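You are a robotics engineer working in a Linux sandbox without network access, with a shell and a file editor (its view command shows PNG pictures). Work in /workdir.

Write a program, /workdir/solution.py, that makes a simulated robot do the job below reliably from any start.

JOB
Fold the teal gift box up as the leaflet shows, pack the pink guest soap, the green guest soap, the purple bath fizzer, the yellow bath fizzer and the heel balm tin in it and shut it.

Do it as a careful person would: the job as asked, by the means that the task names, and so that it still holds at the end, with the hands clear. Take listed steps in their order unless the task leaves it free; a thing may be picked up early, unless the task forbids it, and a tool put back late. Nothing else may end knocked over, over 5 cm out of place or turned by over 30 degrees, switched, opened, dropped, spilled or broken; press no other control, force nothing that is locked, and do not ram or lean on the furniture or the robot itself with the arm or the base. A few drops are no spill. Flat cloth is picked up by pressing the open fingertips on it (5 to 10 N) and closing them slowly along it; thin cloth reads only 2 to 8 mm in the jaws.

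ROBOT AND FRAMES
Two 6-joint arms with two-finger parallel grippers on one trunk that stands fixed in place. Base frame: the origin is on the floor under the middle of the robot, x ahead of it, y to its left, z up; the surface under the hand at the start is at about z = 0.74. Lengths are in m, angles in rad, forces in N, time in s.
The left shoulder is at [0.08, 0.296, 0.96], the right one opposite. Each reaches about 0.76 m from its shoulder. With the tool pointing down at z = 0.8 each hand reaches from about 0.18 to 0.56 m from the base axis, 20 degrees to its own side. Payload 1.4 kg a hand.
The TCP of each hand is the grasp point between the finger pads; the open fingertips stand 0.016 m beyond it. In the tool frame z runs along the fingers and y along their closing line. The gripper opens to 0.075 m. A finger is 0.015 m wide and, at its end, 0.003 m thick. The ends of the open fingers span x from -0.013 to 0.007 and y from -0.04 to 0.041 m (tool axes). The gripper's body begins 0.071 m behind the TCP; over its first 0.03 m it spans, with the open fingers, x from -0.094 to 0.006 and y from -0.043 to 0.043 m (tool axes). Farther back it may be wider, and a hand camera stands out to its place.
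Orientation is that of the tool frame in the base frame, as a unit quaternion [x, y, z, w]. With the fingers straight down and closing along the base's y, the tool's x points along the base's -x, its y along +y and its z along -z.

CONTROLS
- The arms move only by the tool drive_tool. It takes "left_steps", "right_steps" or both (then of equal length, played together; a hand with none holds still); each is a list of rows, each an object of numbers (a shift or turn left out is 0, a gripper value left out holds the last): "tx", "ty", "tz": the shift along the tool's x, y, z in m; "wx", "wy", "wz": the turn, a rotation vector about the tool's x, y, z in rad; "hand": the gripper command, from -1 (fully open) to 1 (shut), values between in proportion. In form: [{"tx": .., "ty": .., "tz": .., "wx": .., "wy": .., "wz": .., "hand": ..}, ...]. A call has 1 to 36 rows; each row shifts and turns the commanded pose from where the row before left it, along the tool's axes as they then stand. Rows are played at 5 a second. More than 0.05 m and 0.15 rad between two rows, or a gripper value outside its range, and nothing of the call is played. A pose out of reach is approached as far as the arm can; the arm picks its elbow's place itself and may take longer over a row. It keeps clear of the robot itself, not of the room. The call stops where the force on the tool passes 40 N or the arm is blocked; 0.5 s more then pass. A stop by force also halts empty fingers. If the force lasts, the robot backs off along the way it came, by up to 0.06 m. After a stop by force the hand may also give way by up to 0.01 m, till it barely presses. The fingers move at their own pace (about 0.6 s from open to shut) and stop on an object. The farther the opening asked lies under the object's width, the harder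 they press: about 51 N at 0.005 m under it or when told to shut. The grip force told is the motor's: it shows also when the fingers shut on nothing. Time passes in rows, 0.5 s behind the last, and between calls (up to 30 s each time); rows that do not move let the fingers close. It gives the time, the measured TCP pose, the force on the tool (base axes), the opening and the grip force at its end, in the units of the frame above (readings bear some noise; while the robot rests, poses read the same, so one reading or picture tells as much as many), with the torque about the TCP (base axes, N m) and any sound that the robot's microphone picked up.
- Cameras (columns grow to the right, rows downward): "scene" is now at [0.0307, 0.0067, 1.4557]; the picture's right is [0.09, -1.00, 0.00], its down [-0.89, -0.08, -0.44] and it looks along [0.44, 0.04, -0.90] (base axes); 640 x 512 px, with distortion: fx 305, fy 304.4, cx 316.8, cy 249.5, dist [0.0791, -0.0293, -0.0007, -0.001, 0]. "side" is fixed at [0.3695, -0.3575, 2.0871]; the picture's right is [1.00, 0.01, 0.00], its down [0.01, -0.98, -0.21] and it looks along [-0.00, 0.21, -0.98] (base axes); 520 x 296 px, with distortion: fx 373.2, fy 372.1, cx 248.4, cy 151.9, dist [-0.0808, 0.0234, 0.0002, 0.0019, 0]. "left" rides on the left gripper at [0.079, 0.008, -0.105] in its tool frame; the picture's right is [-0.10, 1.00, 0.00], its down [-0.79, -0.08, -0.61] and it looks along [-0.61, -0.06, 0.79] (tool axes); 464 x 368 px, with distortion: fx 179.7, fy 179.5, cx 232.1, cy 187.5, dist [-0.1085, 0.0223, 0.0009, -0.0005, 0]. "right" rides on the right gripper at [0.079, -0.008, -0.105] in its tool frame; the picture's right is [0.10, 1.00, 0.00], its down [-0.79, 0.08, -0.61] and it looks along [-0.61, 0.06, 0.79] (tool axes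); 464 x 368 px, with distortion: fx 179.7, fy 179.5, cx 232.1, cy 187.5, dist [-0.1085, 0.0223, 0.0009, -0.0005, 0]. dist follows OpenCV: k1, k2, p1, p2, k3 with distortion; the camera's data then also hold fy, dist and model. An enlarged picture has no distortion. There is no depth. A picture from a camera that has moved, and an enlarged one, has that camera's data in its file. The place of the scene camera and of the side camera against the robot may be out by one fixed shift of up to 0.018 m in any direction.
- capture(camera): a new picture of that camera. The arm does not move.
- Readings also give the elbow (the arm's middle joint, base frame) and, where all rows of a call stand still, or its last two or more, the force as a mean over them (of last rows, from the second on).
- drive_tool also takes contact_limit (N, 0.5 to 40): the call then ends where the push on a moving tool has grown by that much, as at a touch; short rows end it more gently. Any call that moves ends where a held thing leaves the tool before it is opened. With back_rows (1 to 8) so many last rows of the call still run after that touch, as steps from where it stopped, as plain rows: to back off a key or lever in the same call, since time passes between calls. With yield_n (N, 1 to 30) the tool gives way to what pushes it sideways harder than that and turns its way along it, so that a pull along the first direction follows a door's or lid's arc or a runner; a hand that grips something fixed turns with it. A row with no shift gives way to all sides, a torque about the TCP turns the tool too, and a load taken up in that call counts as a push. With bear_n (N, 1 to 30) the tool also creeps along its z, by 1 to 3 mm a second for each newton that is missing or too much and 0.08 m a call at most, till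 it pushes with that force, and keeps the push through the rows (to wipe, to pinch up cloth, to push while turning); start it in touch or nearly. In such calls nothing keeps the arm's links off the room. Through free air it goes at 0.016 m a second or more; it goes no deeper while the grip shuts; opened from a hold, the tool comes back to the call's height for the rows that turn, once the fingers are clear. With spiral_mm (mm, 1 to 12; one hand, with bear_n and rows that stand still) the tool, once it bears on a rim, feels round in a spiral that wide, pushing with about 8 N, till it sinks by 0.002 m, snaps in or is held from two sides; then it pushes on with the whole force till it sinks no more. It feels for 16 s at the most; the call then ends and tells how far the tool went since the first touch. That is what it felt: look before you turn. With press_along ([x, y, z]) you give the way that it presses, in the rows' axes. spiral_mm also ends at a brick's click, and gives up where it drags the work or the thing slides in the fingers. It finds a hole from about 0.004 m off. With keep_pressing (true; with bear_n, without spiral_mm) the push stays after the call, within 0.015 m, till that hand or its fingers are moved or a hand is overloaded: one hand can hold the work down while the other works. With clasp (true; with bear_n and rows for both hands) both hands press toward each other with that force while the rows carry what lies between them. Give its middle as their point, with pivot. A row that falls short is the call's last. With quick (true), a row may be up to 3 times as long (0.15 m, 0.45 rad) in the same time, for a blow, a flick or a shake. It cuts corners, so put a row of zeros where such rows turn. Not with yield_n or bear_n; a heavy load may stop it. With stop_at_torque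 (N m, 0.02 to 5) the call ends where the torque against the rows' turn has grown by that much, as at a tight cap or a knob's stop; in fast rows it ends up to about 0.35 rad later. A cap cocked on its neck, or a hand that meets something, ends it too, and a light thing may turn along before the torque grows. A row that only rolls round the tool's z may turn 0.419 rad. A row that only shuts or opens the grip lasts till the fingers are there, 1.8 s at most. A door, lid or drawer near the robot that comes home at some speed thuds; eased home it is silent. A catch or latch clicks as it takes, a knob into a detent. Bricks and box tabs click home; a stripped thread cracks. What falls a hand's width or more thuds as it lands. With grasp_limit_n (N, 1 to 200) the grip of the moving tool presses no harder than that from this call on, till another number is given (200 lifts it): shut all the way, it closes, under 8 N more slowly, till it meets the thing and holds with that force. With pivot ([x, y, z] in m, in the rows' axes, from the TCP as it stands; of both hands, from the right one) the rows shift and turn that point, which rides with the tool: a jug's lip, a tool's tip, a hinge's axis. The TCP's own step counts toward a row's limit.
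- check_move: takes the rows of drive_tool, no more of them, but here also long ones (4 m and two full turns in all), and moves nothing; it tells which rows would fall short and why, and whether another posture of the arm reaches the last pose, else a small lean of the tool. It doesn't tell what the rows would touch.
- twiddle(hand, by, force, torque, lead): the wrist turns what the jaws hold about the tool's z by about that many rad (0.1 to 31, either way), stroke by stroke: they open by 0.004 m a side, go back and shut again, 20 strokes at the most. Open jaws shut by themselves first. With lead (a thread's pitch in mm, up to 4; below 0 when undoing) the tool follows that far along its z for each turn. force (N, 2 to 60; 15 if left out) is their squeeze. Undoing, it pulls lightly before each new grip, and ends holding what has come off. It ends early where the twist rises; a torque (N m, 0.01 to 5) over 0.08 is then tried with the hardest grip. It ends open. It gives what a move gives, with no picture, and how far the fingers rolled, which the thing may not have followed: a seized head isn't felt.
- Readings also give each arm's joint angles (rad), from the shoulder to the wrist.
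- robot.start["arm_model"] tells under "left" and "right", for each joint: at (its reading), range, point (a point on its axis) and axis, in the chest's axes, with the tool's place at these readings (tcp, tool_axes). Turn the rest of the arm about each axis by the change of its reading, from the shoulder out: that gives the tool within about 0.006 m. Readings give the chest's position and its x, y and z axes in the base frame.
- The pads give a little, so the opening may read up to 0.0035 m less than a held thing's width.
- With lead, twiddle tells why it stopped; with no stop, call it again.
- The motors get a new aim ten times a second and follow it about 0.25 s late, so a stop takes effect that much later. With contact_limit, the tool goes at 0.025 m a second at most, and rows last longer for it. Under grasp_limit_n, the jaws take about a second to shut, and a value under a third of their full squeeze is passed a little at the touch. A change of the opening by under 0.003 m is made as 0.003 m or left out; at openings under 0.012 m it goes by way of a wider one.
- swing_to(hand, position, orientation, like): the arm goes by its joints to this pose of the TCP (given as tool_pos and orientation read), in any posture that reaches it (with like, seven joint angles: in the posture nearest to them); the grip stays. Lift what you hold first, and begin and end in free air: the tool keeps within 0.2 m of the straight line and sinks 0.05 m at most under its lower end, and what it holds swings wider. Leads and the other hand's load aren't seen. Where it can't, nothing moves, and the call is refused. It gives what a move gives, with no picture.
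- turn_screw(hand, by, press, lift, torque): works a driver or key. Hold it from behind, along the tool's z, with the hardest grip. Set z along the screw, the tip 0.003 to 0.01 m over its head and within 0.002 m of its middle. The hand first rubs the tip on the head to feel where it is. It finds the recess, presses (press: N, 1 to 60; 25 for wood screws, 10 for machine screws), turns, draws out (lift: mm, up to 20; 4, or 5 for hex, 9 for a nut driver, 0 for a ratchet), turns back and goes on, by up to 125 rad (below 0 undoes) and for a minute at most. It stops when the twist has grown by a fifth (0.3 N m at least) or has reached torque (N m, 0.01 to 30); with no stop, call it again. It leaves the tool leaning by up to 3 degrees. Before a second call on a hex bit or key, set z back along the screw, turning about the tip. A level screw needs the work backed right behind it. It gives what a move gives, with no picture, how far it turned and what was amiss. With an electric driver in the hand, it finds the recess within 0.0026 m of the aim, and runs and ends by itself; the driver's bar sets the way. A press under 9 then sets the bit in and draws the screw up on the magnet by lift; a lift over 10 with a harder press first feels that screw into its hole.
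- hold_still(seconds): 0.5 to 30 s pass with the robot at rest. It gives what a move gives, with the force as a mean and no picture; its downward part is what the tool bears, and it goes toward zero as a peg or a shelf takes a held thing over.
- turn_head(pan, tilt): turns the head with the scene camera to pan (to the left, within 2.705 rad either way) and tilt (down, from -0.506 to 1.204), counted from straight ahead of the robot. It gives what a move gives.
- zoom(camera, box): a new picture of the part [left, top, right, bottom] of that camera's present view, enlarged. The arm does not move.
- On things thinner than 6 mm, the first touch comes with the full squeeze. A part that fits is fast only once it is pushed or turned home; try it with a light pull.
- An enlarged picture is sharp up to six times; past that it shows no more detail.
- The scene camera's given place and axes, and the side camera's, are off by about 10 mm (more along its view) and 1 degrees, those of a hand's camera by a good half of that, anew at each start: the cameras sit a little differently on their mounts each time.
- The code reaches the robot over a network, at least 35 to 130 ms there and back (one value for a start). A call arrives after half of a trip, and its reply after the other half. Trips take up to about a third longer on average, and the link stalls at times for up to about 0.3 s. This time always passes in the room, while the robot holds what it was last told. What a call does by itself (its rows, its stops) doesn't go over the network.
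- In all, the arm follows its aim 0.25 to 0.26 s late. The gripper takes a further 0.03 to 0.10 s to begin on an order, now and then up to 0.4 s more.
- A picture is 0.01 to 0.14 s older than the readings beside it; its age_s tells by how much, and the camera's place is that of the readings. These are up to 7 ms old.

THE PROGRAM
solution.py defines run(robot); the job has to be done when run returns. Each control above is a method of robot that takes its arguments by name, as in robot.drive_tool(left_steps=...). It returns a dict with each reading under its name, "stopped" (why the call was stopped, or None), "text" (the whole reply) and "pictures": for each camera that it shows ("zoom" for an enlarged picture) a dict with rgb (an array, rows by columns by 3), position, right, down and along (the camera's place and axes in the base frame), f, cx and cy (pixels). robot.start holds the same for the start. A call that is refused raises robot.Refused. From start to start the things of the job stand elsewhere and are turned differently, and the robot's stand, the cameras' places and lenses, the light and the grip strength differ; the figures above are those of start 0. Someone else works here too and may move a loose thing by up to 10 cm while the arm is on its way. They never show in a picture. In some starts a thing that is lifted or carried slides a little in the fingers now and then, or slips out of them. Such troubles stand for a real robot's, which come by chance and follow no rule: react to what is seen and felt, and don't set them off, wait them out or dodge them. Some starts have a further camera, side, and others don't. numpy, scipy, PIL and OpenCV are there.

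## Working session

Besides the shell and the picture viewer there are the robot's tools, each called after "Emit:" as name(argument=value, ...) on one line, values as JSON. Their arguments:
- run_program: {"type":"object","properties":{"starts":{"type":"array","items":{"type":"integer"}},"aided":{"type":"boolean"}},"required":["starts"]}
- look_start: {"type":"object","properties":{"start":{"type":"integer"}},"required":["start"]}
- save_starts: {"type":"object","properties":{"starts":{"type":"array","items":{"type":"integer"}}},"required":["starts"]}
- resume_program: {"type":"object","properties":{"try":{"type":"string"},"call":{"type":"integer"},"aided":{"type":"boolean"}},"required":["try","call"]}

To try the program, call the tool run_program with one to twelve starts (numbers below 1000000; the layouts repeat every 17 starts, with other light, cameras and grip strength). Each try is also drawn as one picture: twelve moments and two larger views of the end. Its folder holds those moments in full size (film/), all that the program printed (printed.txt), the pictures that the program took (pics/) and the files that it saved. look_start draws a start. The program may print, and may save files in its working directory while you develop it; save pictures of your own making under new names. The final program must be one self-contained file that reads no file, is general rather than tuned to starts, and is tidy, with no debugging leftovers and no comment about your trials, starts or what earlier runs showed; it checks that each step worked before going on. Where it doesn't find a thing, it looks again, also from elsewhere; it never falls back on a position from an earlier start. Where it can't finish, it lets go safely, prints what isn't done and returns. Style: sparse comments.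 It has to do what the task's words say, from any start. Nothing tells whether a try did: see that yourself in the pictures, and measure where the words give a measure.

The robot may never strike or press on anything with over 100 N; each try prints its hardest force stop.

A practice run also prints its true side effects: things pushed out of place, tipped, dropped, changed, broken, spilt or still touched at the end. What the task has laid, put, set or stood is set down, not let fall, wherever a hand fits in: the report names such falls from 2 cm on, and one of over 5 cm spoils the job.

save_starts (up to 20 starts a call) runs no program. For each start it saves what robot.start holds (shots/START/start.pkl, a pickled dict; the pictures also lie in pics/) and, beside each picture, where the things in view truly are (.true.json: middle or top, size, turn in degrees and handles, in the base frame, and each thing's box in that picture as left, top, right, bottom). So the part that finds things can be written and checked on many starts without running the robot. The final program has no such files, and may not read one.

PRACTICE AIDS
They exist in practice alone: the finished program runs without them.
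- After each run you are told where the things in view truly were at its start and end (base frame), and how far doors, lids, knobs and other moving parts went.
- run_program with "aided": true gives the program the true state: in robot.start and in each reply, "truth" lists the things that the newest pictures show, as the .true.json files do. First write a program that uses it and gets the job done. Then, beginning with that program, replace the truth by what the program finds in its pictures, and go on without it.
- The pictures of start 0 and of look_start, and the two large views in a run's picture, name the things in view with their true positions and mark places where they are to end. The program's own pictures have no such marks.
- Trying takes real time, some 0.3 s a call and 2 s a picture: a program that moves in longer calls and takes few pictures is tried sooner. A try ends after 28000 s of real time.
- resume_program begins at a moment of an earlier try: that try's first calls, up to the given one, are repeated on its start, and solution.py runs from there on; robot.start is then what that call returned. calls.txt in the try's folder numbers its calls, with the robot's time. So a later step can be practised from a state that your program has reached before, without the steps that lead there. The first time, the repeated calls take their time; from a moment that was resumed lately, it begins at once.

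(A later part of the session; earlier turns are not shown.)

```bash
cd /workdir; ls; wc -l src/*.py; ls runs | tail -5; cat build.sh
```

```text
__pycache__
build.sh
coll.py
dev
dry.py
dry2.py
ed.py
ex.sh
fr.py
hist.py
lg.py
mk.sh
mont.py
ov.py
pics
runs
shots
solution.py
src
start0
t1.py
t2.py
t3.py
t4.py
t5.py
t6.py
t7.py
t8.py
t9.py
top.py
tr.py
  115 src/10_geometry.py
  140 src/20_arm.py
   73 src/30_view.py
  197 src/40_box.py
  139 src/50_things.py
  184 src/60_rig.py
  163 src/70_bench.py
  139 src/75_crease.py
  304 src/80_folder.py
  147 src/85_packer.py
   38 src/90_run.py
 1639 total
088_start6
089_start6
090_start1
090_start3
090_start6
#!/bin/bash
# build.sh final | build.sh [RESUME|-] [LAST] [mainfile]
cd /workdir
if [ "$1" = final ]; then cat src/*.py > solution.py; else
R=None; [ -n "$1" ] && [ "$1" != - ] && R="'$1'"
(cat src/*.py dev/shim.py; echo "RESUME=$R; LAST=${2:-None}; MAIN=None"; [ -n "$3" ] && cat $3) > solution.py; fi
python -m py_compile solution.py
```

```bash
cd /workdir; cat src/10_geometry.py src/60_rig.py src/70_bench.py
```

```text
"""Folds the teal gift box, packs the five bath treats in it and shuts it.

Arms and cameras are reckoned in metres and radians, the work in millimetres and degrees. The box's
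frame lies under the middle of its base, X away from the robot and Y toward the front wall."""
import re
from typing import NamedTuple

import cv2
import numpy as np
from scipy.ndimage import map_coordinates
from scipy.optimize import least_squares
from scipy.spatial.transform import Rotation as Rot

HANDS = ('left', 'right')
TABLE = 0.74
TIP = np.array([0.001, 0.0, 0.016])
EX, EY, EZ = np.eye(3)


class Snag(Exception):
    """A move did not go through; the step may be tried again."""


class Stuck(Exception):
    """The job cannot go on."""


def unit(v):
    v = np.asarray(v, float)
    return v / np.linalg.norm(v)


def cos(degrees):
    return np.cos(np.radians(degrees))


def sin(degrees):
    return np.sin(np.radians(degrees))


def turn(vector):
    return cv2.Rodrigues(np.array(vector, float))[0]


def about(axis, degrees):
    return turn(unit(axis) * np.radians(degrees))


def rotvec(R):
    return Rot.from_matrix(R).as_rotvec()


def tool(toward=0, lean=0, camera=180):
    """A hand that points down with its camera on one bearing, then leans its fingers toward another."""
    return about([sin(toward), -cos(toward), 0], lean) @ about(EZ, camera) @ np.diag([1.0, -1.0, -1.0])


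class Frame:
    """A place and bearing on the table."""

    def __init__(self, x=0.0, y=0.0, yaw=0.0):
        self.at, self.yaw, self.R = np.array([x, y, 0.0]), yaw, about(EZ, yaw)

    def world(self, points):
        return (np.asarray(points, float) @ self.R.T + self.at) / 1000 + TABLE * EZ

    def local(self, points):
        return ((points - TABLE * EZ) * 1000 - self.at) @ self.R

    def moved(self, x, y, yaw=0.0):
        return Frame(*(self.at + self.R @ [x, y, 0])[:2], self.yaw + yaw)

    def apart(self, other):
        """How far the two differ at the worst, within 150 mm of their middles."""
        return np.linalg.norm(self.at - other.at) + 150 * abs(np.radians(self.yaw - other.yaw))


ROOM = Frame()


class Chain:
    """Kinematics of one arm."""

    def __init__(self, model, chest):
        keep = [i for i, a in enumerate(model['axis']) if np.linalg.norm(a) > 0.5]
        self.keep = keep
        self.at = np.array(model['at'])[keep]
        self.lo, self.hi = np.array(model['range'])[keep].T
        self.points = np.array(model['point'])[keep] + chest
        self.axes = np.array([unit(model['axis'][i]) for i in keep])
        self.tcp = np.array(model['tcp']) + chest
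        u, _, vt = np.linalg.svd(np.array(model['tool_axes']).T)
        self.R = u @ vt

    def forward(self, q):
        R, t = np.eye(3), np.zeros(3)
        points, axes = np.empty((6, 3)), np.empty((6, 3))
        for i in range(6):
            points[i], axes[i] = R @ self.points[i] + t, R @ self.axes[i]
            Q = cv2.Rodrigues(axes[i] * (q[i] - self.at[i]))[0]
            R, t = Q @ R, Q @ (t - points[i]) + points[i]
        return R @ self.tcp + t, R @ self.R, points, axes

    def inverse(self, p, R, q):
        q = np.array(q, float)
        for _ in range(40):
            pq, Rq, points, axes = self.forward(q)
            e = np.r_[p - pq, 0.2 * cv2.Rodrigues(R @ Rq.T)[0].ravel()]
            miss = np.linalg.norm(e)
            if miss < 1e-4:
                break
            J = np.vstack([np.cross(axes, pq - points).T, 0.2 * axes.T])
            dq = np.linalg.solve(J.T @ J + 1e-4 * np.eye(6), J.T @ e)
            q = np.clip(q + dq * min(1, 0.4 / np.abs(dq).max()), self.lo, self.hi)
        return q, miss


class At(NamedTuple):
    """A waypoint: the point between the fingertips, the hand's turn, the opening (None keeps it), the force to
    push with, and how far along the closing line that force acts."""
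    point: np.ndarray
    turn: np.ndarray
    jaws: float = None
    push: np.ndarray = (0, 0, 0)
    finger: float = 0

    def shifted(self, by):
        return self._replace(point=np.add(self.point, by))

    def backed(self, distance):
        return self.shifted(-distance * self.turn[:, 2])


PARKED = {'left': At((300, 350, 200), tool(), 30), 'right': At((300, -580, 190), tool(camera=135), 30)}


class Rig:
    """The robot: both arms, driven through waypoints, and its cameras."""

    def __init__(self, robot):
        self.robot, self.reply = robot, robot.start
        self.arms = {hand: Arm(hand, robot.start) for hand in HANDS}
        self.goals = {hand: At(arm.tip, arm.pose[1], 1000 * arm.width) for hand, arm in self.arms.items()}
        self.adrift = set()
        self.clicks = 0
        self.scene, self.scene_shift = None, np.zeros(6)
        self.balance = {camera: np.ones(3) for camera in HANDS + ('scene',)}

    def call(self, control, **arguments):
        reply = getattr(self.robot, control)(**arguments)
        self.clicks += str(reply.get('heard')).count('click')
        if 'left_tool_pos' in reply:
            self.reply = reply
            for arm in self.arms.values():
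                arm.update(reply)
        return reply

    def wait(self, seconds):
        self.call('hold_still', seconds=seconds)

    def opening(self, hand):
        return 1000 * self.arms[hand].width

    def overview(self):
        self.scene = View(self.call('capture', camera='scene')['pictures']['scene'], self.balance['scene'])
        self.scene.shift(self.scene_shift)
        return self.scene

    def zoom(self, points, margin):
        """An enlarged scene picture of these points and so many mm round them."""
        self.scene.shift(self.scene_shift)
        uv = self.scene.project(np.vstack([points + np.r_[corner, 0] for corner in oblong(margin / 500)]))[0]
        size = np.array(self.scene.rgb.shape[1::-1])
        half = min((np.ptp(uv, axis=0) / size).max(), 1) * size / 2
        middle = np.clip((uv.min(0) + uv.max(0)) / 2, half, size - half)
        reply = self.call('zoom', camera='scene', box=[int(v) for v in np.r_[middle - half, middle + half]])
        view = View(reply['pictures']['zoom'], self.balance['scene'])
        view.shift(self.scene_shift)
        return view

    def hand_view(self, hand):
        self.wait(0.5)
        view = View(self.call('capture', camera=hand)['pictures'][hand], self.balance[hand])
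        self.arms[hand].place_camera(view)
        return view

    def balance_on_box(self, camera, view):
        """Takes a camera's colour cast out, going by the box's teal."""
        teal = view.rgb[is_teal(view.rgb)]
        if len(teal) > 2000:
            teal = np.median(teal, axis=0)
            self.balance[camera] = self.balance[camera] * (0.47, 1, 1) * teal[1] / teal

    def plan(self, hand, frame, way, pace, swing, ease):
        """The commanded pose and opening for each row."""
        arm, rows, q = self.arms[hand], [], self.arms[hand].q
        for at in way:
            old = self.goals[hand]
            new = self.goals[hand] = At(frame.world(at.point), frame.R @ at.turn,
                                        old.jaws if at.jaws is None else at.jaws, frame.R @ at.push, at.finger)
            spin = rotvec(old.turn.T @ new.turn)
            n = max(1, int(np.ceil(max(1000 * np.linalg.norm(new.point - old.point) / pace, np.linalg.norm(spin) / swing,
                                       np.linalg.norm(new.push - old.push) / 3) - 1e-6)))
            for t in np.arange(1, n + 1) / n:
                point, _, jaws, push, finger = (np.add(a, t * np.subtract(b, a)) for a, b in zip(old, new))
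                R = old.turn @ turn(t * spin)
                aim, q, _ = arm.aim_for(point - R @ TIP, R, q, push, TIP + finger / 1000 * EY)
                rows.append((aim, jaws if ease and at.jaws is not None else at.jaws))
        return rows

    def go(self, frame, pace=30, swing=0.145, grip=None, ease=False, **ways):
        """Takes one hand or both through their waypoints, at pace mm and swing rad a row at most. The jaws get
        their new opening at once, or bit by bit with ease, and press with grip newtons at most."""
        plans = {hand: self.plan(hand, frame, way, pace, swing, ease) for hand, way in ways.items()}
        options = {} if grip is None else {'grasp_limit_n': grip}
        n, k, slips = max(map(len, plans.values())), 0, 0
        while k < n:
            rows, reached = {hand + '_steps': [] for hand in plans}, []
            while k < n and len(reached) < 36:
                targets = {hand: plan[min(k, len(plan) - 1)] for hand, plan in plans.items()}
                steps = {hand: self.arms[hand].step_to(aim) for hand, (aim, _) in targets.items()}
                excess = max(1, *(np.linalg.norm(step.reshape(2, 3).T / (0.048, 0.148), axis=0).max()
                                  for step in steps.values()))
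                for hand, (_, jaws) in targets.items():
                    rows[hand + '_steps'].append(self.arms[hand].row(steps[hand] / excess, jaws))
                k += int(excess == 1)
                reached.append(k)
            reply = self.call('drive_tool', **rows, **options)
            trouble = reply['stopped'] or ('hand out of reach' in reply['text'] and 'a pose is out of reach')
            if trouble:
                # A stop resets the command of both hands to about where they are.
                for hand, arm in self.arms.items():
                    plans.setdefault(hand, [(arm.aim, None)])
                    arm.aim = arm.read
                self.adrift = set(HANDS)
                row, slips = re.search(r'in row (\d+)', reply['text']), slips + 1
                if 'left the tool' not in trouble or not row or slips > 12:
                    for hand, arm in self.arms.items():
                        self.goals[hand] = At(arm.tip, arm.pose[1], self.goals[hand].jaws)
                    raise Snag(trouble)
                k = min(reached[min(int(row[1]), len(reached)) - 1], n - 1)

    def settle(self, hand):
        """Brings a hand in free air onto its goal, against the friction in its joints."""
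        arm = self.arms[hand]
        aim = arm.aim
        if hand in self.adrift:
            try:
                self.call('swing_to', hand=hand, position=aim[0].tolist(),
                          orientation=Rot.from_matrix(aim[1]).as_quat().tolist(),
                          like=list(self.reply[hand + '_joint angles']))
                self.adrift.discard(hand)
            except self.robot.Refused:
                pass
        q = arm.inverse(*aim, arm.q)[0]
        for _ in range(2):
            if np.linalg.norm(arm.tip - self.goals[hand].point) < 0.0015:
                return
            lag = np.clip(q - arm.inverse(*arm.read, arm.q)[0], -0.025, 0.025)
            poses = [arm.forward(q + lag)[:2]] * 4 + [aim]
            self.call('drive_tool', **{hand + '_steps': [arm.row(arm.step_to(pose)) for pose in poses]})

    def servo(self, frame, hand, way, most=14, extra=(0, 0, 0), **options):
        """Like go, but what the hand falls short at one waypoint is made up for by pushing harder at the next."""
        arm = self.arms[hand]
        for at in way:
            push = np.add(at.push, extra)
            push = push * min(1, most / max(np.linalg.norm(push), 1e-9))
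            self.go(frame, **{hand: [at._replace(push=push)]}, **options)
            (p, R), goal, finger = arm.pose, self.goals[hand], at.finger / 1000 * EY
            short = goal.point + goal.turn @ finger - p - R @ (TIP + finger)
            extra = push - at.push + 0.8 * frame.R.T @ np.linalg.solve(arm.compliance(TIP + finger), short)
        return extra

    def travel(self, frame, hand, at, height=90):
        """Up to a height that clears the work, across with the wrist turning through its middle, and down."""
        old = self.goals[hand]
        start, R = frame.local(old.point), frame.R.T @ old.turn
        above = [point + max(height - point[2], 0) * EZ for point in (start, np.array(at.point, float))]
        way = [At(above[0], R), At(above[1], at.turn, at.jaws), at]
        if np.linalg.norm(rotvec(R.T @ at.turn)) > 2:
            way.insert(1, At((above[0] + above[1]) / 2, frame.R.T @ tool(0, 10), at.jaws))
        self.go(frame, grip=200, **{hand: way})

    def park(self, *hands, height=120):
        for hand in hands:
            if np.linalg.norm(self.goals[hand].point - ROOM.world(PARKED[hand].point)) > 0.03:
                self.travel(ROOM, hand, PARKED[hand], height)

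    def let_go(self, *hands):
        """Stops pushing, opens the jaws a little and draws the fingers straight back."""
        for hand in hands:
            arm = self.arms[hand]
            here = At(ROOM.local(arm.tip), arm.pose[1], min(self.opening(hand) + 16, 75))
            if here.point[2] < 180:
                try:
                    self.go(ROOM, pace=12, grip=200, **{hand: [here] * 4 + [here.backed(10).shifted(20 * EZ), here.backed(25).shifted(40 * EZ)]})
                except Snag:
                    pass


SIGHTS = {'right': [((370, -250, 130), tool(0, 0, 200)), ((310, -370, 70), tool(0, 25, 250)),
                    ((440, -370, 70), tool(0, 0, 110)), ((420, -180, 70), tool(90, 20, 200)),
                    ((310, -170, 60), tool(0, 30, 270)), ((460, -200, 60), tool(0, 0, 270)),
                    ((380, -70, 70), tool(90, 30, 270)), ((400, -170, 70), tool(180, 10, 150))],
          'left': [((385, -70, 100), tool(-45, 20, 135)), ((310, -50, 70), tool(0, 25, 90)),
                   ((440, -60, 70), tool(-90, 30, 180)), ((370, -140, 70), tool(-60, 35, 200)),
                   ((395, 20, 70), tool(0, 0, 150)), ((345, -115, 70), tool(-50, 30, 60))]}


class Bench:
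    """What is known of the table, and the looking that keeps it up to date."""

    def __init__(self, rig):
        self.rig = rig
        self.box, self.angles, self.loose = None, dict.fromkeys(PANELS, 0.0), {}
        self.tray, self.table, self.spots = None, None, {}
        self.origin = np.zeros(2)
        self.holding = set()

    def find_box(self):
        """Finds the flat blank and, by its known shape, corrects the scene camera's place and colours."""
        rig = self.rig
        rig.park(*HANDS)
        for pan, tilt in ((-0.2, 1.05), (-0.5, 0.95), (0.2, 0.95)):
            rig.call('turn_head', pan=pan, tilt=tilt)
            self.box = spot_box(rig.overview(), self.angles)
            if self.box:
                rig.balance_on_box('scene', rig.scene)
                view = rig.zoom(self.corners(), 50)
                self.fit(view)
                if fit_camera(view, self.box) is not None:
                    rig.scene_shift = view.moved
                    return
        raise Stuck('the flat teal box is not in sight')

    def calibrate(self, hand):
        """Learns where the hand truly is from what its camera sees of its own fingers and of the flat blank."""
        rig, arm = self.rig, self.rig.arms[hand]
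        for _ in range(3):
            box, sightings, tips = self.box, 0, []
            arm.forget()
            for i, (point, R) in enumerate(SIGHTS[hand]):
                rig.travel(ROOM, hand, At(point, R, 75 if i < 3 else 0), 60)
                view = rig.hand_view(hand)
                rig.balance_on_box(hand, view)
                spread = fit_camera(view, box)
                if spread is not None:
                    arm.learn(arm.camera_basis(view), view.moved, spread + np.diag(np.repeat([0.0007, 0.003], 3)) ** 2)
                    sightings += 1
                if i < 3:
                    view = View(rig.call('zoom', camera=hand, box=[140, 115, 324, 235])['pictures']['zoom'])
                    tips += [pair for pair in [fingertips(view)] if pair is not None]
                if i == 2 and tips:
                    arm.learn_seat(view, np.median(tips, axis=0))
            offset = 1000 * arm.offset(arm.q)[0][:2]
            rig.park(hand)
            self.look()
            if tips and sightings >= 4 and self.box.apart(box) < 3:
                self.origin += offset / len(HANDS)
                return
        raise Stuck(f'the {hand} hand cannot get its bearings on the box')

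    def before_robot(self, x, y, yaw):
        """A frame at this place as the arms reckon it."""
        return Frame(*self.origin + (x, y), yaw)

    def corners(self):
        placed = fold(self.angles)
        return self.box.world(np.vstack([corners @ placed[name][0].T + placed[name][1] for name, corners, *_ in FACES]))

    def clearance(self):
        return self.box.local(self.corners())[:, 2].max() + 35

    def fit(self, view, creases=(), doubt=np.inf):
        fit = BoxFit(view, self.box, self.angles, self.loose)
        fit.refine(16, 3)
        fit.refine(8, 3)
        for blur in (4, 2):
            for name in creases:
                fit.scan(name)
            fit.refine(blur)
        worst = max([4 * fit.doubt['x'], 4 * fit.doubt['y']] + [fit.doubt[name] for name in creases[:1]])
        if fit.misfit() > 0.02 or worst > doubt:
            return False
        self.box, self.angles = fit.state()
        return True

    def look(self, *ranges):
        """Finds the box anew, searching each crease named in ranges between two angles. Where that fails, the
        hands that hold nothing get out of the way for a wider look."""
        rig, creases = self.rig, [name for name, *_ in ranges]
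        self.loose.update({name: bounds for name, *bounds in ranges})
        if self.fit(rig.zoom(self.corners(), 35), creases, 3):
            return
        rig.park(*(hand for hand in HANDS if hand not in self.holding), height=self.clearance())
        if self.fit(rig.zoom(self.corners(), 60), creases):
            return
        for self.box in (self.box, spot_box(rig.overview(), self.angles) or self.box):
            if self.fit(rig.zoom(self.corners(), 100), creases + list(self.loose)):
                return
        raise Stuck('the box cannot be made out')

    def find_treats(self, near, reach):
        self.rig.park('left', height=95)
        view = self.rig.zoom(ROOM.world([np.r_[near, 0]]), reach)
        for treat in TREATS:
            self.spots[treat] = find_treat(view, treat, near, reach) or self.search(treat)

    def search(self, treat):
        """Looks for a treat all over the table, then down into the box and round it with the left hand."""
        rig = self.rig
        for near in np.array([(x, y) for y in (80, -180, 340, -440) for x in (330, 580)]):
            spot = find_treat(rig.zoom(ROOM.world([np.r_[near, 0]]), 170), treat, near, 140)
            if spot:
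                return spot
        for near in (self.box.at[:2] + (0, 40), np.array([400, 60]), np.array([400, 220])):
            rig.travel(ROOM, 'left', At(np.r_[near, 130], tool(-30, 20, 150), 75), 130)
            spot = find_treat(rig.hand_view('left'), treat, near, 130)
            rig.park('left')
            if spot:
                return spot
        raise Stuck(f'the {treat.name} is not in sight')

    def find_tray(self, near):
        self.rig.park('left', height=95)
        for shift in ((0, 0), (0, -100), (0, 100), (100, 0), (-100, 0)):
            self.tray = find_tray(self.rig.zoom(ROOM.world([np.r_[near + shift, 0]]), 240), near + shift)
            if self.tray:
                return
        raise Stuck('the tray is not in sight')

    def go(self, **arguments):
        self.rig.go(self.box, **arguments)

    def approach(self, hand, at, gap=60, height=None):
        """Brings a hand along its fingers to a waypoint in free air, after a glance that the box is still there."""
        rig, hover = self.rig, at.backed(gap)
        rig.travel(self.box, hand, hover, height or self.clearance())
        if BoxFit(rig.zoom(self.corners(), 35), self.box, self.angles, {}).misfit() > 0.02:
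            self.look()
            rig.travel(self.box, hand, hover, height or self.clearance())
        if gap:
            self.go(**{hand: [at.backed(15), at]})
        rig.settle(hand)

    def release(self):
        self.rig.let_go(*HANDS)
        self.holding = set()

    def persist(self, trouble, done, attempt, *ranges, tries=4):
        """Repeats an attempt, and a look at what came of it, till the thing is done."""
        for _ in range(tries):
            if done():
                return
            try:
                attempt()
            except Snag:
                self.release()
            self.look(*ranges)
        if trouble and not done():
            raise Stuck(trouble)
```

```bash
cd /workdir; cat src/75_crease.py src/80_folder.py
```

```text
class Crease(NamedTuple):
    """A panel that the right hand bends up from the table: a point of its crease, the bearing and length of the
    panel from there, the bearing of the hand's camera, and how far the hand can roll and lean back."""
    name: str
    hinge: tuple
    bearing: float
    length: float
    camera: float
    roll: float = 55
    back: float = -10

    def along(self, angle):
        return np.array([cos(self.bearing) * cos(angle), sin(self.bearing) * cos(angle), sin(angle)])

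    def hand(self, roll):
        return tool(self.bearing, roll, self.camera)

    def astride(self, roll, span, jaws, inside, press=0, share=0, pull=0):
        """One finger pressing on the card so far inside the crease, the other a span away with a share of the load."""
        R, across = self.hand(roll), span * self.along(roll)
        foot = np.r_[self.hinge, 4 + 2.5 * sin(max(roll, 0))] - inside * self.along(0)
        return At(foot + across / 2, R, jaws, -press * EZ - pull * self.along(0), (share - 1) * R[:, 1] @ across / 2)

    def pinch(self, angle, radius, jaws, press=0):
        """The fingers on both faces of the panel."""
        return At(np.r_[self.hinge, 1.5] + radius * self.along(angle), self.hand(angle - 90), jaws, -press * EZ)


FAR_SIDE = Crease('far side', (91.5, -20), 0, 51.4, 270)
NEAR_SIDE = Crease('near side', (-91.5, -40), 180, 51.4, 270, 48, -12)
FAR_WING = Crease('far wing', (87.3, -225), 0, 42.9, 90)
NEAR_WING = Crease('near wing', (-87.3, -225), 180, 42.9, 90, 44, -12)
FLAP = Crease('flap', (-35, -285.5), -90, 45.5, 180)
INNER = Crease('inner', (0, 139.4), 90, 49, 180, 46)


class Creaser(Bench):
    """Bends panels up with one hand. The card springs back by a third or more, so each bend goes well beyond."""

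    def fold_up(self, crease, least, wanted=0, furthest=163):
        def stroke():
            angle = self.angles[crease.name]
            if angle < 9:
                self.lift(crease)
            elif angle < 47 + crease.back:
                self.wedge(crease, furthest)
            else:
                self.bend_over(crease, furthest)

        span = crease.name, -3, 108
        self.persist(f'the {crease.name} does not stay up', lambda: self.angles[crease.name] >= least, stroke, span, tries=8)
        self.persist(None, lambda: self.angles[crease.name] >= wanted, stroke, span, tries=1)

    def most_roll(self, most, waypoint):
        arm = self.rig.arms['right']
        return next((roll for roll in np.arange(most, 20, -2) if arm.reaches(self.box, waypoint(roll))), min(most, 20))

    def lift(self, crease):
        """Grips the flat panel between its edge and the groove of its crease, and rolls the hand."""
        at, wide, held = crease.astride, crease.length + 6, crease.length - 3
        most = self.most_roll(crease.roll, lambda roll: at(roll, held, 0, -3, 20, pull=4))
        self.approach('right', at(-4, wide, wide, 1).backed(12))
        self.go(right=[at(-4, wide, wide, 1)] + [at(-4, wide, wide, 1, 20, 0.7)] * 2, pace=5)
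        self.go(right=[at(-4, held + 2, 0, -1, 20, 0.7)] * 4 + [at(-3, held + 1, 0, -2, 20, 0.3, 4)], grip=18)
        self.go(right=[at(roll, held, 0, -3, 20, pull=4) for roll in np.r_[0:18:7j, 23:most:6j, [most] * 6]])
        self.go(right=[at(0.56 * most, held, None, -3, 20), at(0.46 * most, held, wide, -3, 10),
                       at(0.4 * most, held, wide, -3).backed(5), at(0, wide, wide, 0).backed(15),
                       at(0, wide, wide, 0).backed(70)])

    def wedge(self, crease, furthest):
        """The same for a panel that is part way up: its edge catches on the outer finger's pad."""
        at, wide = crease.astride, crease.length * cos(self.angles[crease.name]) + 14
        self.approach('right', at(-3, wide, wide + 4, 6).backed(12))
        self.go(right=[at(-3, wide, wide, 6).backed(4), at(-3, wide, wide, 6, 3), at(-3, wide, wide, 6, 4)], pace=10)
        self.go(right=[at(-3, wide - 14, 0, -1, 4)] * 8, grip=10)
        held = min(self.rig.opening('right'), wide)
        most = min(crease.roll, furthest - np.degrees(np.arccos(min(held / crease.length, 1))))
        held = held if held > 10 else wide - 16
        most = self.most_roll(most, lambda roll: at(roll, held, 0, 0, 18))
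        self.go(right=[at(-3, held, 0, -2, 11)] + [at(roll, held, 0, 0, 18) for roll in np.r_[5:most:9j, [most] * 8]])
        self.go(right=[at(0.62 * most, held, None, 0, 18), at(0.52 * most, held, wide, 0, 9),
                       at(0.42 * most, held, wide, 0).backed(5), at(0, held, wide, 0).backed(15),
                       at(0, held, wide, 0).backed(70)])

    def bend_over(self, crease, furthest):
        """Pinches the panel near its edge, turns it in as far as the hand can lean, and pries it down the rest."""
        angle, radius = self.angles[crease.name], crease.length - 15
        slant = 15 * abs(cos(angle - crease.back))

        def pry(to, press, roll):
            sunk = 7.5 * sin(to - 90 - roll) * crease.along(180 + roll)
            return crease.pinch(to, radius, 0, press)._replace(turn=crease.hand(roll)).shifted(sunk)

        most = self.most_roll(min(furthest - 90, 70 + 2.5 * crease.back), lambda roll: pry(120 + roll, 21, roll))
        leaning, furthest = 90 + most, min(furthest, 123 + most)
        around = At(crease.pinch(angle, radius, 0).point + slant / 2 * crease.along(crease.back),
                    crease.hand(crease.back), slant + 19)
        self.approach('right', around.backed(20)._replace(turn=crease.hand(-5)), 40)
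        self.go(right=[around] * 2, pace=10)
        self.go(right=[around._replace(jaws=0)] + [crease.pinch(90 + crease.back, radius, 0)] * 5, pace=6, grip=22)
        self.go(right=[crease.pinch(to, radius, 0, np.interp(to, (90, 125), (1, 9))) for to in np.r_[90:leaning:7j, leaning]])
        way_back = []
        if furthest > leaning:
            self.go(right=[pry(*step, most) for step in np.linspace((leaning + 4, 12), (furthest, 21), 4)[[0, 1, 2, 3, 3, 3]]])
            way_back = [pry((leaning + furthest) / 2, 8, most), pry(leaning, 3, most)]
        self.rig.wait(4)
        free = min(98, leaning - 23)
        self.go(right=way_back + [crease.pinch(to, radius, 0) for to in np.linspace(min(leaning, 127), free, 5)]
                + [crease.pinch(free, radius, 30)] * 3 + [crease.pinch(free, radius + 50, 30)])

    def flatten(self, crease):
        """Folds a standing panel right over with the outer finger while the inner one holds the card down."""
        def at(roll, span, press=0, share=0):
            return crease.astride(roll, span, span, crease.length + 4, press, share)

        self.approach('right', crease.astride(0, 75, 75, 25).backed(12))
        self.go(right=[at(8, 75).backed(8)])
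        self.rig.settle('right')
        self.go(right=[at(8, 75), at(8, 75, 22)], pace=5)
        for roll, span, share in ((28, 60, 0.1), (35, 45, 0.3), (33, 32, 0.6), (25, 22, 0.8), (12, 17, 0.8), (4, 17, 0.8)):
            self.go(right=[at(roll, span, 22, share)], pace=3, swing=0.08, ease=True)
        self.rig.wait(4)
        self.go(right=[at(20, 30, 15, 0.6), at(25, 50, 11, 0.3), at(15, 72)], pace=5, ease=True)
        self.go(right=[at(15, 72).backed(80)])

    def carry(self, place):
        """Slides the box to a place by a side wall that is up."""
        def slide():
            walls = [wall for wall in (FAR_SIDE, NEAR_SIDE) if self.angles[wall.name] > 45]
            wall = walls[-int(self.box.at[0] - self.origin[0] > 410)]
            held, free = wall.pinch(85, 25, 0), wall.pinch(85, 25, 30 + max(80 - self.angles[wall.name], 0))
            self.approach('right', free.backed(35), 30)
            self.go(right=[free] + [held] * 6, grip=25)
            self.box = place
            self.go(right=[held] * 2 + [free] * 3 + [free.backed(65)], pace=12, swing=0.06)

        self.persist('the box does not come along', lambda: self.box.apart(place) < 22, slide)


def yz(angle):
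    return np.array([0, cos(angle), sin(angle)])


def on_front(front, radius):
    """The point of the front wall where the left hand works, so far from its foot."""
    return np.array([-10, 81.6, 1.5]) + radius * yz(front)


def on_lid(back, lid, x, radius, above):
    """A point so far from the lid's hinge and so far off its inner face."""
    way = 180 - back - lid
    return np.array([x, -81.6, 1.5]) + 50.9 * yz(180 - back) + radius * yz(way) + above * yz(way - 90)


def on_flap(back, lid, flap, x, radius, outside=0):
    return on_lid(back, lid, x, 153 + radius * cos(flap) + outside * sin(flap), radius * sin(flap) - outside * cos(flap))


def across_front(lean, pitch):
    """A hand that closes across the front wall, its fingers leaning toward the back wall and away from the robot."""
    return about(EX, -lean) @ tool(0, pitch)


class Folder(Creaser):
    """The leaflet's steps up to the open box."""

    def fold_sides(self):
        self.fold_up(NEAR_SIDE if self.box.moved(*NEAR_SIDE.hinge).at[0] - self.origin[0] > 305 else FAR_SIDE, 62)
        if self.angles['near side'] < 82:
            self.carry(self.before_robot(405, -200, 0))
            self.fold_up(NEAR_SIDE, 76, 82)
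        self.carry(self.before_robot(385, -200, -7))
        self.fold_up(FAR_SIDE, 76, 82)

    def fold_ears(self):
        # Once the ears stand, the hand no longer gets at the inner wall's crease.
        self.fold_up(INNER, 12, furthest=50)
        for place, sy in (('front', 1), ('back', -1)):
            for end, sx in (('far', 1), ('near', -1)):
                ear = f'{end} {place} ear'
                self.persist(f'the {ear} does not stay in', lambda: self.angles[ear] >= 78,
                             lambda: self.turn_ear(sx, sy, max(self.angles[ear], 0)), (ear, -15, 110))

    def turn_ear(self, sx, sy, start):
        radius, wall = 42 if sx > 0 else 32, about(EY, 4 * sx)

        def at(angle, jaws, press=0, height=35):
            point = (91.5 * sx, 78.4 * sy, 1.5) + wall @ (-sx * radius * sin(angle), sy * radius * cos(angle), height)
            pitch = np.interp(height, (40, 85), (22, 8)) * (sx > 0)
            return At(point, wall @ tool(camera=180 + sx * sy * (max(angle, 12) - 90)) @ about(EY, -pitch), jaws, -press * EZ)

        self.approach('right', at(start, 30, height=85), 0)
        self.go(right=[at(start, 30)] + [at(start + 6, 0)] * 4 + [at(start + 12, 0)] * 2, swing=0.12, grip=45)
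        self.go(right=[at(angle, 0, np.interp(angle, (12, 30), (2, 9))) for angle in np.linspace(start + 18, 152, 18)])
        self.rig.wait(4)
        self.go(right=[at(angle, 0, np.interp(angle, (85, 130), (0, 9))) for angle in np.linspace(152, 88, 9)]
                + [at(88, 30)] * 3 + [at(88, 30, height=85)])

    def hook(self):
        return self.angles['top'] + self.angles['inner']

    def fold_front(self):
        self.carry(self.before_robot(385, -200, -3))
        ranges = ('front', 0, 95), ('inner', -50, 110)
        self.persist('the top of the front wall takes no crease', lambda: self.angles['front'] >= 9 and self.hook() >= 50,
                     self.crease_top, *ranges)
        self.rig.clicks = 0
        self.persist('the inner wall does not stay down', lambda: self.angles['front'] >= 80, self.roll_over, *ranges)
        self.release()

    def hold_base(self):
        if 'right' not in self.holding:
            at = At((0, -45, 4), across_front(-25, 15), 0)
            self.approach('right', at.shifted(80 * EZ), 0)
            self.go(right=[at.shifted(10 * EZ)])
            self.holding.add('right')
            self.go(right=[at, at._replace(push=-24 * EZ)], pace=5)

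    def crease_top(self):
        """Pulls the front wall up by the inner one, then bends it at the first of the two creases between them,
        which is the stiffer and would not give by itself."""
        def pinch(front, way, jaws, pull=0, radius=26):
            return At(on_front(front, 57.8) + radius * yz(way), across_front(90 - way, np.interp(way, (35, 60), (8, 25))),
                      jaws, pull * yz(front + 90))

        def deep(front, way, jaws, press=0, radius=-1):
            return At(on_front(front, 50.8) + radius * yz(way), across_front(90 - way, np.interp(way, (45, 60, 105), (12, 20, 38))),
                      jaws, press * yz(front - 90))

        self.hold_base()
        front, way = self.angles['front'], self.angles['front'] + self.hook()
        if way < 35:
            way_in = [pinch(0, 40, 28)._replace(point=(-10, y, z) + 14 * yz(130))
                      for y, z in ((205, 60), (200, 12), (178, 7), (168, 10))] + [pinch(0, 40, 0)] * 6
        else:
            way_in = [pinch(front, way, 28, radius=85), pinch(front, way, 28)] + [pinch(front, way, 0)] * 6
        self.approach('left', way_in[0], 0)
        self.go(left=way_in[1:], grip=35)
        self.go(left=[pinch(5, 42, 0, 3), pinch(15, 48, 0, 4)] + [pinch(55, 66, 0, 4)] * 3 + [pinch(28, 50, 0)], pace=8, swing=0.12)
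        self.go(left=[pinch(26, 48, 20)] * 3 + [deep(25, 48, 20, radius=15)] + [deep(25, 48, 20)] * 2 + [deep(25, 48, 0)] * 6, pace=10)
        self.go(left=[deep(20, 70, 0, 4), deep(14, 92, 0, 6)] + [deep(8, 112, 0, 8)] * 2, pace=5, swing=0.12)
        self.rig.wait(3)
        self.go(left=[deep(30, 114, 0, 2)] + [deep(60, 116, 0, -1)] * 2, pace=8)
        self.rig.wait(3)
        self.angles.update(front=18, top=49, inner=20)
        self.go(left=[deep(42, 100, 0)] + [deep(42, 100, 30)] * 3 + [deep(42, 100, 30, radius=75)], swing=0.12)

    def roll_over(self):
        """The outer finger raises the front wall, and the inner one rolls the inner wall down and draws it home."""
        def under(front, radius, lean, jaws, push=(0, 0), gap=1.5):
            return At(on_front(front, radius) + gap * yz(front - 90) - jaws / 2 * yz(-lean),
                      across_front(lean, np.interp(lean, (30, 55), (25, 8))), jaws, (0, *push))

        def squeeze(y, lean, press=0):
            return At((-10, y, 17), across_front(lean, 28), 0, -press * EZ)

        self.hold_base()
        front = self.angles['front']
        self.approach('left', under(70, 125, 25, 75), 0)
        self.go(left=[under(front + 10, 85, 45, 75), under(front, 62, 52, 75, gap=10), under(front, 40, 52, 75, gap=10)])
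        self.rig.servo(self.box, 'left', [
            under(55, 40, 50, 75, (-2, 1)), under(72, 40, 48, 75, (-4, 1)), under(85, 39, 45, 75, (-5, 0)),
            under(90, 38, 43, 52, (-5, 0)), under(90, 38, 34, 44, (-4, -2)), under(90, 37, 20, 42, (-3, -5)),
            under(90, 35, 10, 40, (-2, -7), 2.5), under(90, 30, 4, 36, (0, -8), 3), under(90, 24, 3, 28, (0, -8), 3)],
            most=15, pace=6, swing=0.08, ease=True)
        self.go(left=[squeeze(70, -4, 3)] * 3 + [squeeze(72, 1), squeeze(74, 5), squeeze(76, 8), squeeze(77, 7), squeeze(78, 3)]
                + [squeeze(78, 0)] * 2, pace=3, swing=0.12, grip=200)
        for _ in range(3):
            for lean in (-5, 4, -6, 0):
                self.go(left=[squeeze(78, lean, 3).shifted(-EZ)] * 3, swing=0.12)
            if self.rig.opening('left') < 12:
                self.angles.update(front=90, top=74, inner=105)
                break
        loose = squeeze(78, 0)._replace(jaws=30)
        self.go(left=[loose] * 4 + [loose.shifted(75 * EZ)])
        self.rig.park('left')

    def seat_tabs(self):
        """Presses on the top of the front wall till both tabs have clicked into their slots."""
        places = iter((0, 45, -45, 0))

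        def press():
            x = next(places)
            at = At((x, 76, 55), tool(camera=255), 0)
            self.approach('right', at.backed(7), 30)
            self.rig.servo(self.box, 'right', [at.backed(4)] * 2 + [at._replace(push=-force * EZ) for force in (6, 15, 22)],
                           most=26, pace=4)
            self.go(right=[at.backed(1), at.backed(35)])
            pressed.append(x)

        pressed = []
        self.persist('the tabs do not click into their slots', lambda: pressed and self.rig.clicks >= 2, press)
        self.loose = {ear: (45, 110) for ear in ('far back ear', 'near back ear')}
        self.angles.update(dict.fromkeys(('front', 'top', 'inner', 'far side', 'near side', 'far front ear', 'near front ear'), 89.5))

    def fold_wing(self, wing):
        self.fold_up(wing, 70)
        self.persist(f'the {wing.name} does not stay up', lambda: self.angles[wing.name] >= 90,
                     lambda: self.flatten(wing._replace(camera=270 - wing.bearing)), (wing.name, 45, 120), tries=2)

    def fold_lid(self):
        self.fold_wing(FAR_WING)
        self.carry(self.before_robot(385, -170, 8))
        self.fold_wing(NEAR_WING)
        self.fold_up(FLAP, 48, furthest=103)
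        self.fold_wing(NEAR_WING)
        self.carry(self.before_robot(395, -85, 0))
        self.fold_wing(FAR_WING)

    def nudge_ear(self, sx):
        at = At((45 * sx, -110, 35), tool(camera=220 if sx > 0 else 180), 0)
        self.approach('right', at, 55)
        self.go(right=[at.shifted(41 * EY)] * 3 + [at, at.backed(55)], pace=15)

    def raise_back(self):
        for ear, sx in (('far back ear', 1), ('near back ear', -1)):
            self.persist(None, lambda: self.angles[ear] >= 83, lambda: self.nudge_ear(sx), (ear, 45, 110), tries=2)
        ranges = ('back', 0, 90), ('lid', -15, 30)
        self.persist('the lid does not stay off the table', lambda: self.lid_height() > 45, self.lift_lid, *ranges)
        self.persist('the back wall does not stay up', lambda: self.lid_height() > 100, self.push_back_up, *ranges)
        self.release()

    def lid_height(self):
        return on_lid(self.angles['back'], self.angles['lid'], 0, 135, 0)[2]

    def hold_front(self):
        if 'left' not in self.holding:
            at = At((-30, 78, 32), across_front(-1, 35), 0)
            self.approach('left', at._replace(jaws=30).shifted(45 * EZ), 0, 110)
            self.holding.add('left')
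            self.go(left=[at._replace(jaws=30)] + [at] * 6 + [at._replace(push=-8 * EZ)], pace=25, grip=45)

    def lift_lid(self):
        """Lifts the lid by its flap, so that it stays high enough for a finger to get behind it."""
        def pinch(back, lid, flap, jaws, pull=0, radius=27):
            return At(on_flap(back, lid, flap, -25, radius), tool(90, 90 - back - lid - flap), jaws, pull * yz(90 - back - lid))

        self.hold_front()
        now = self.angles['back'], self.angles['lid'], self.angles['flap']
        self.approach('right', pinch(*now, 30, radius=60), 30)
        self.go(right=[pinch(*now, 30)] + [pinch(*now, 0)] * 6, grip=20)
        self.go(right=[pinch(20, 5, 60, 0, 1.5), pinch(40, 8, 55, 0, 1.5), pinch(62, 8, 45, 0, 1.5)], pace=12)
        self.rig.wait(3)
        self.angles.update(back=24)
        self.go(right=[pinch(45, 3, 55, 0), pinch(27, 0, 60, 0)] + [pinch(27, 0, 60, 30)] * 3
                + [pinch(27, 0, 60, 30, radius=80)], pace=12)

    @staticmethod
    def behind(back, lid, radius, push=0, gap=4, drag=0):
        """The shut right hand with its tip on the outside of the lid."""
        way = 180 - back - lid
        return At(on_lid(back, lid, 0, radius, -gap), tool(90, 38), 0, push * (yz(way - 90) - drag * yz(way)))

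    def way_behind(self):
        back, lid = self.angles['back'], self.angles['lid']
        near = self.behind(back, lid, 135, gap=35)
        return [At((-20, -315, 170), tool(90, 10), 0), At((-10, -320, max(near.point[2], 70)), tool(90, 30), 0), near]

    def get_behind(self):
        self.approach('right', self.way_behind()[0], 0)
        self.go(right=self.way_behind()[1:])

    def push_back_up(self):
        behind = self.behind
        self.hold_front()
        self.get_behind()
        self.go(right=[behind(self.angles['back'] + 12, 2, 132, 0.5, 12), behind(54, 4, 132, 1), behind(70, 6, 132, 1.5),
                       behind(88, 9, 130, 2), behind(90, 14, 130, 2.3)], pace=10)
        self.rig.wait(4)
        self.angles.update(back=38, lid=0)
        self.go(right=[behind(70, 3, 135), behind(45, 0, 138)] + self.way_behind()[::-1], pace=15)

    def shut_lid(self):
        ranges = ('back', 20, 95), ('lid', -10, 100)
        self.persist('the flap does not go in behind the inner wall', lambda: self.lid_turn() >= 160, self.tuck_flap, *ranges)
        self.loose = {'back': (75, 95)}
        self.persist('the lid does not stay down', lambda: self.lid_turn() >= 177.5, self.press_lid, ('lid', 60, 100))

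    def lid_turn(self):
        return self.angles['back'] + self.angles['lid']

    def bring_lid_over(self):
        """The right hand pushes the lid over the box, which the left one keeps from sliding."""
        stop = At((-10, 85, 44), tool(-90, 60), 0)
        self.approach('left', stop.shifted(15 * EY), 45, 95)
        self.go(left=[stop])
        self.holding.add('left')
        self.get_behind()
        back, lid = self.angles['back'], self.angles['lid']
        for to_back, to_lid, radius, push in ((70, 3, 136, 1), (88, 6, 132, 1.8), (90, 20, 126, 2.3), (90, 35, 118, 2.3), (90, 55, 108, 2.3)):
            self.go(right=[self.behind(max(back, to_back), max(lid, to_lid), radius, push, drag=0.4)], pace=10)
        self.angles.update(back=88, lid=55)
        self.loose.update(back=(20, 95), lid=(-10, 100))
        if self.fit(self.rig.zoom(self.corners(), 35), ['lid']) and self.lid_turn() < 133:
            raise Snag('the lid has caught on something')
        self.go(left=[stop.shifted((0, 40, 11))])

    def tuck_flap(self):
        """The left hand bends the flap in and leads it down behind the inner wall; the right one backs the box."""
        rig = self.rig

        def span(point, push=(0, 0), lean=23, jaws=49, finger=1):
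            R = across_front(lean, 20)
            return At(point - finger * jaws / 2 * R[:, 1], R, jaws, (0, *push), finger * jaws / 2)

        def flap(lid, angle, gap=2.5):
            return on_flap(90, lid, angle, -10, 28, gap)

        def backing(y, z, push=0):
            return At((0, y, z), tool(90, 38), 0, push * EY)

        def feel_box():
            self.box = self.box.moved(0, self.box.local(rig.arms['right'].tip)[1] + 84.5)

        self.bring_lid_over()
        self.go(left=[span(point, lean=40) for point in ((-10, 135, 135), flap(55, 60, 20), flap(55, 60, 10))])
        rig.settle('left')
        self.go(left=[span(flap(56, 70), (-0.7, -1.5), 40)] * 2, pace=5)
        self.go(right=[backing(-40, 120), backing(-105, 70), backing(-100, 42), backing(-85, 42), backing(-85, 42, 0.5)], pace=15)
        self.go(left=[span(flap(60, 88), (-2.5, -1), 28)] * 2, right=[backing(-85, 42, 1.5)] * 2, pace=5, swing=0.12)
        feel_box()
        self.go(left=[span(flap(64, 104), (-3.5, -1))] * 2, right=[backing(-85, 42, 2.5)] * 2, pace=5)
        feel_box()
        extra = rig.servo(self.box, 'left', [span(flap(lid, 104), (-3.5, -1.5)) for lid in (66, 69)], pace=4)
        feel_box()
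        rig.servo(self.box, 'left', [span((-10, 68, z), (-3.5, -2)) for z in (65, 55)], extra=extra, pace=4)
        self.go(left=[span((-10, 24, 72), (0, -3), 12, 72, -1)] * 2, right=[backing(-86, 42)] * 2, pace=4, swing=0.05, ease=True)
        self.angles.update(back=87, lid=83)
        self.go(left=[span(point, (0, 0), 12, 72, -1) for point in ((-10, 26, 80), (-10, 60, 140), (-10, 220, 150))],
                right=[backing(-100, 44), backing(-280, 100)], pace=15)
        self.holding = set()

    def press_lid(self):
        def at(height, press=0):
            return At((0, 45, height), tool(90, 15), 0, -press * EZ)

        self.approach('right', at(85), 25)
        self.rig.servo(self.box, 'right', [at(70, 1), at(62, 2), at(57, 2.5), at(57, 2.5)], most=6, pace=4)
        self.rig.wait(2)
        self.go(right=[at(58), at(90)], pace=10)
        self.rig.park('right')
```

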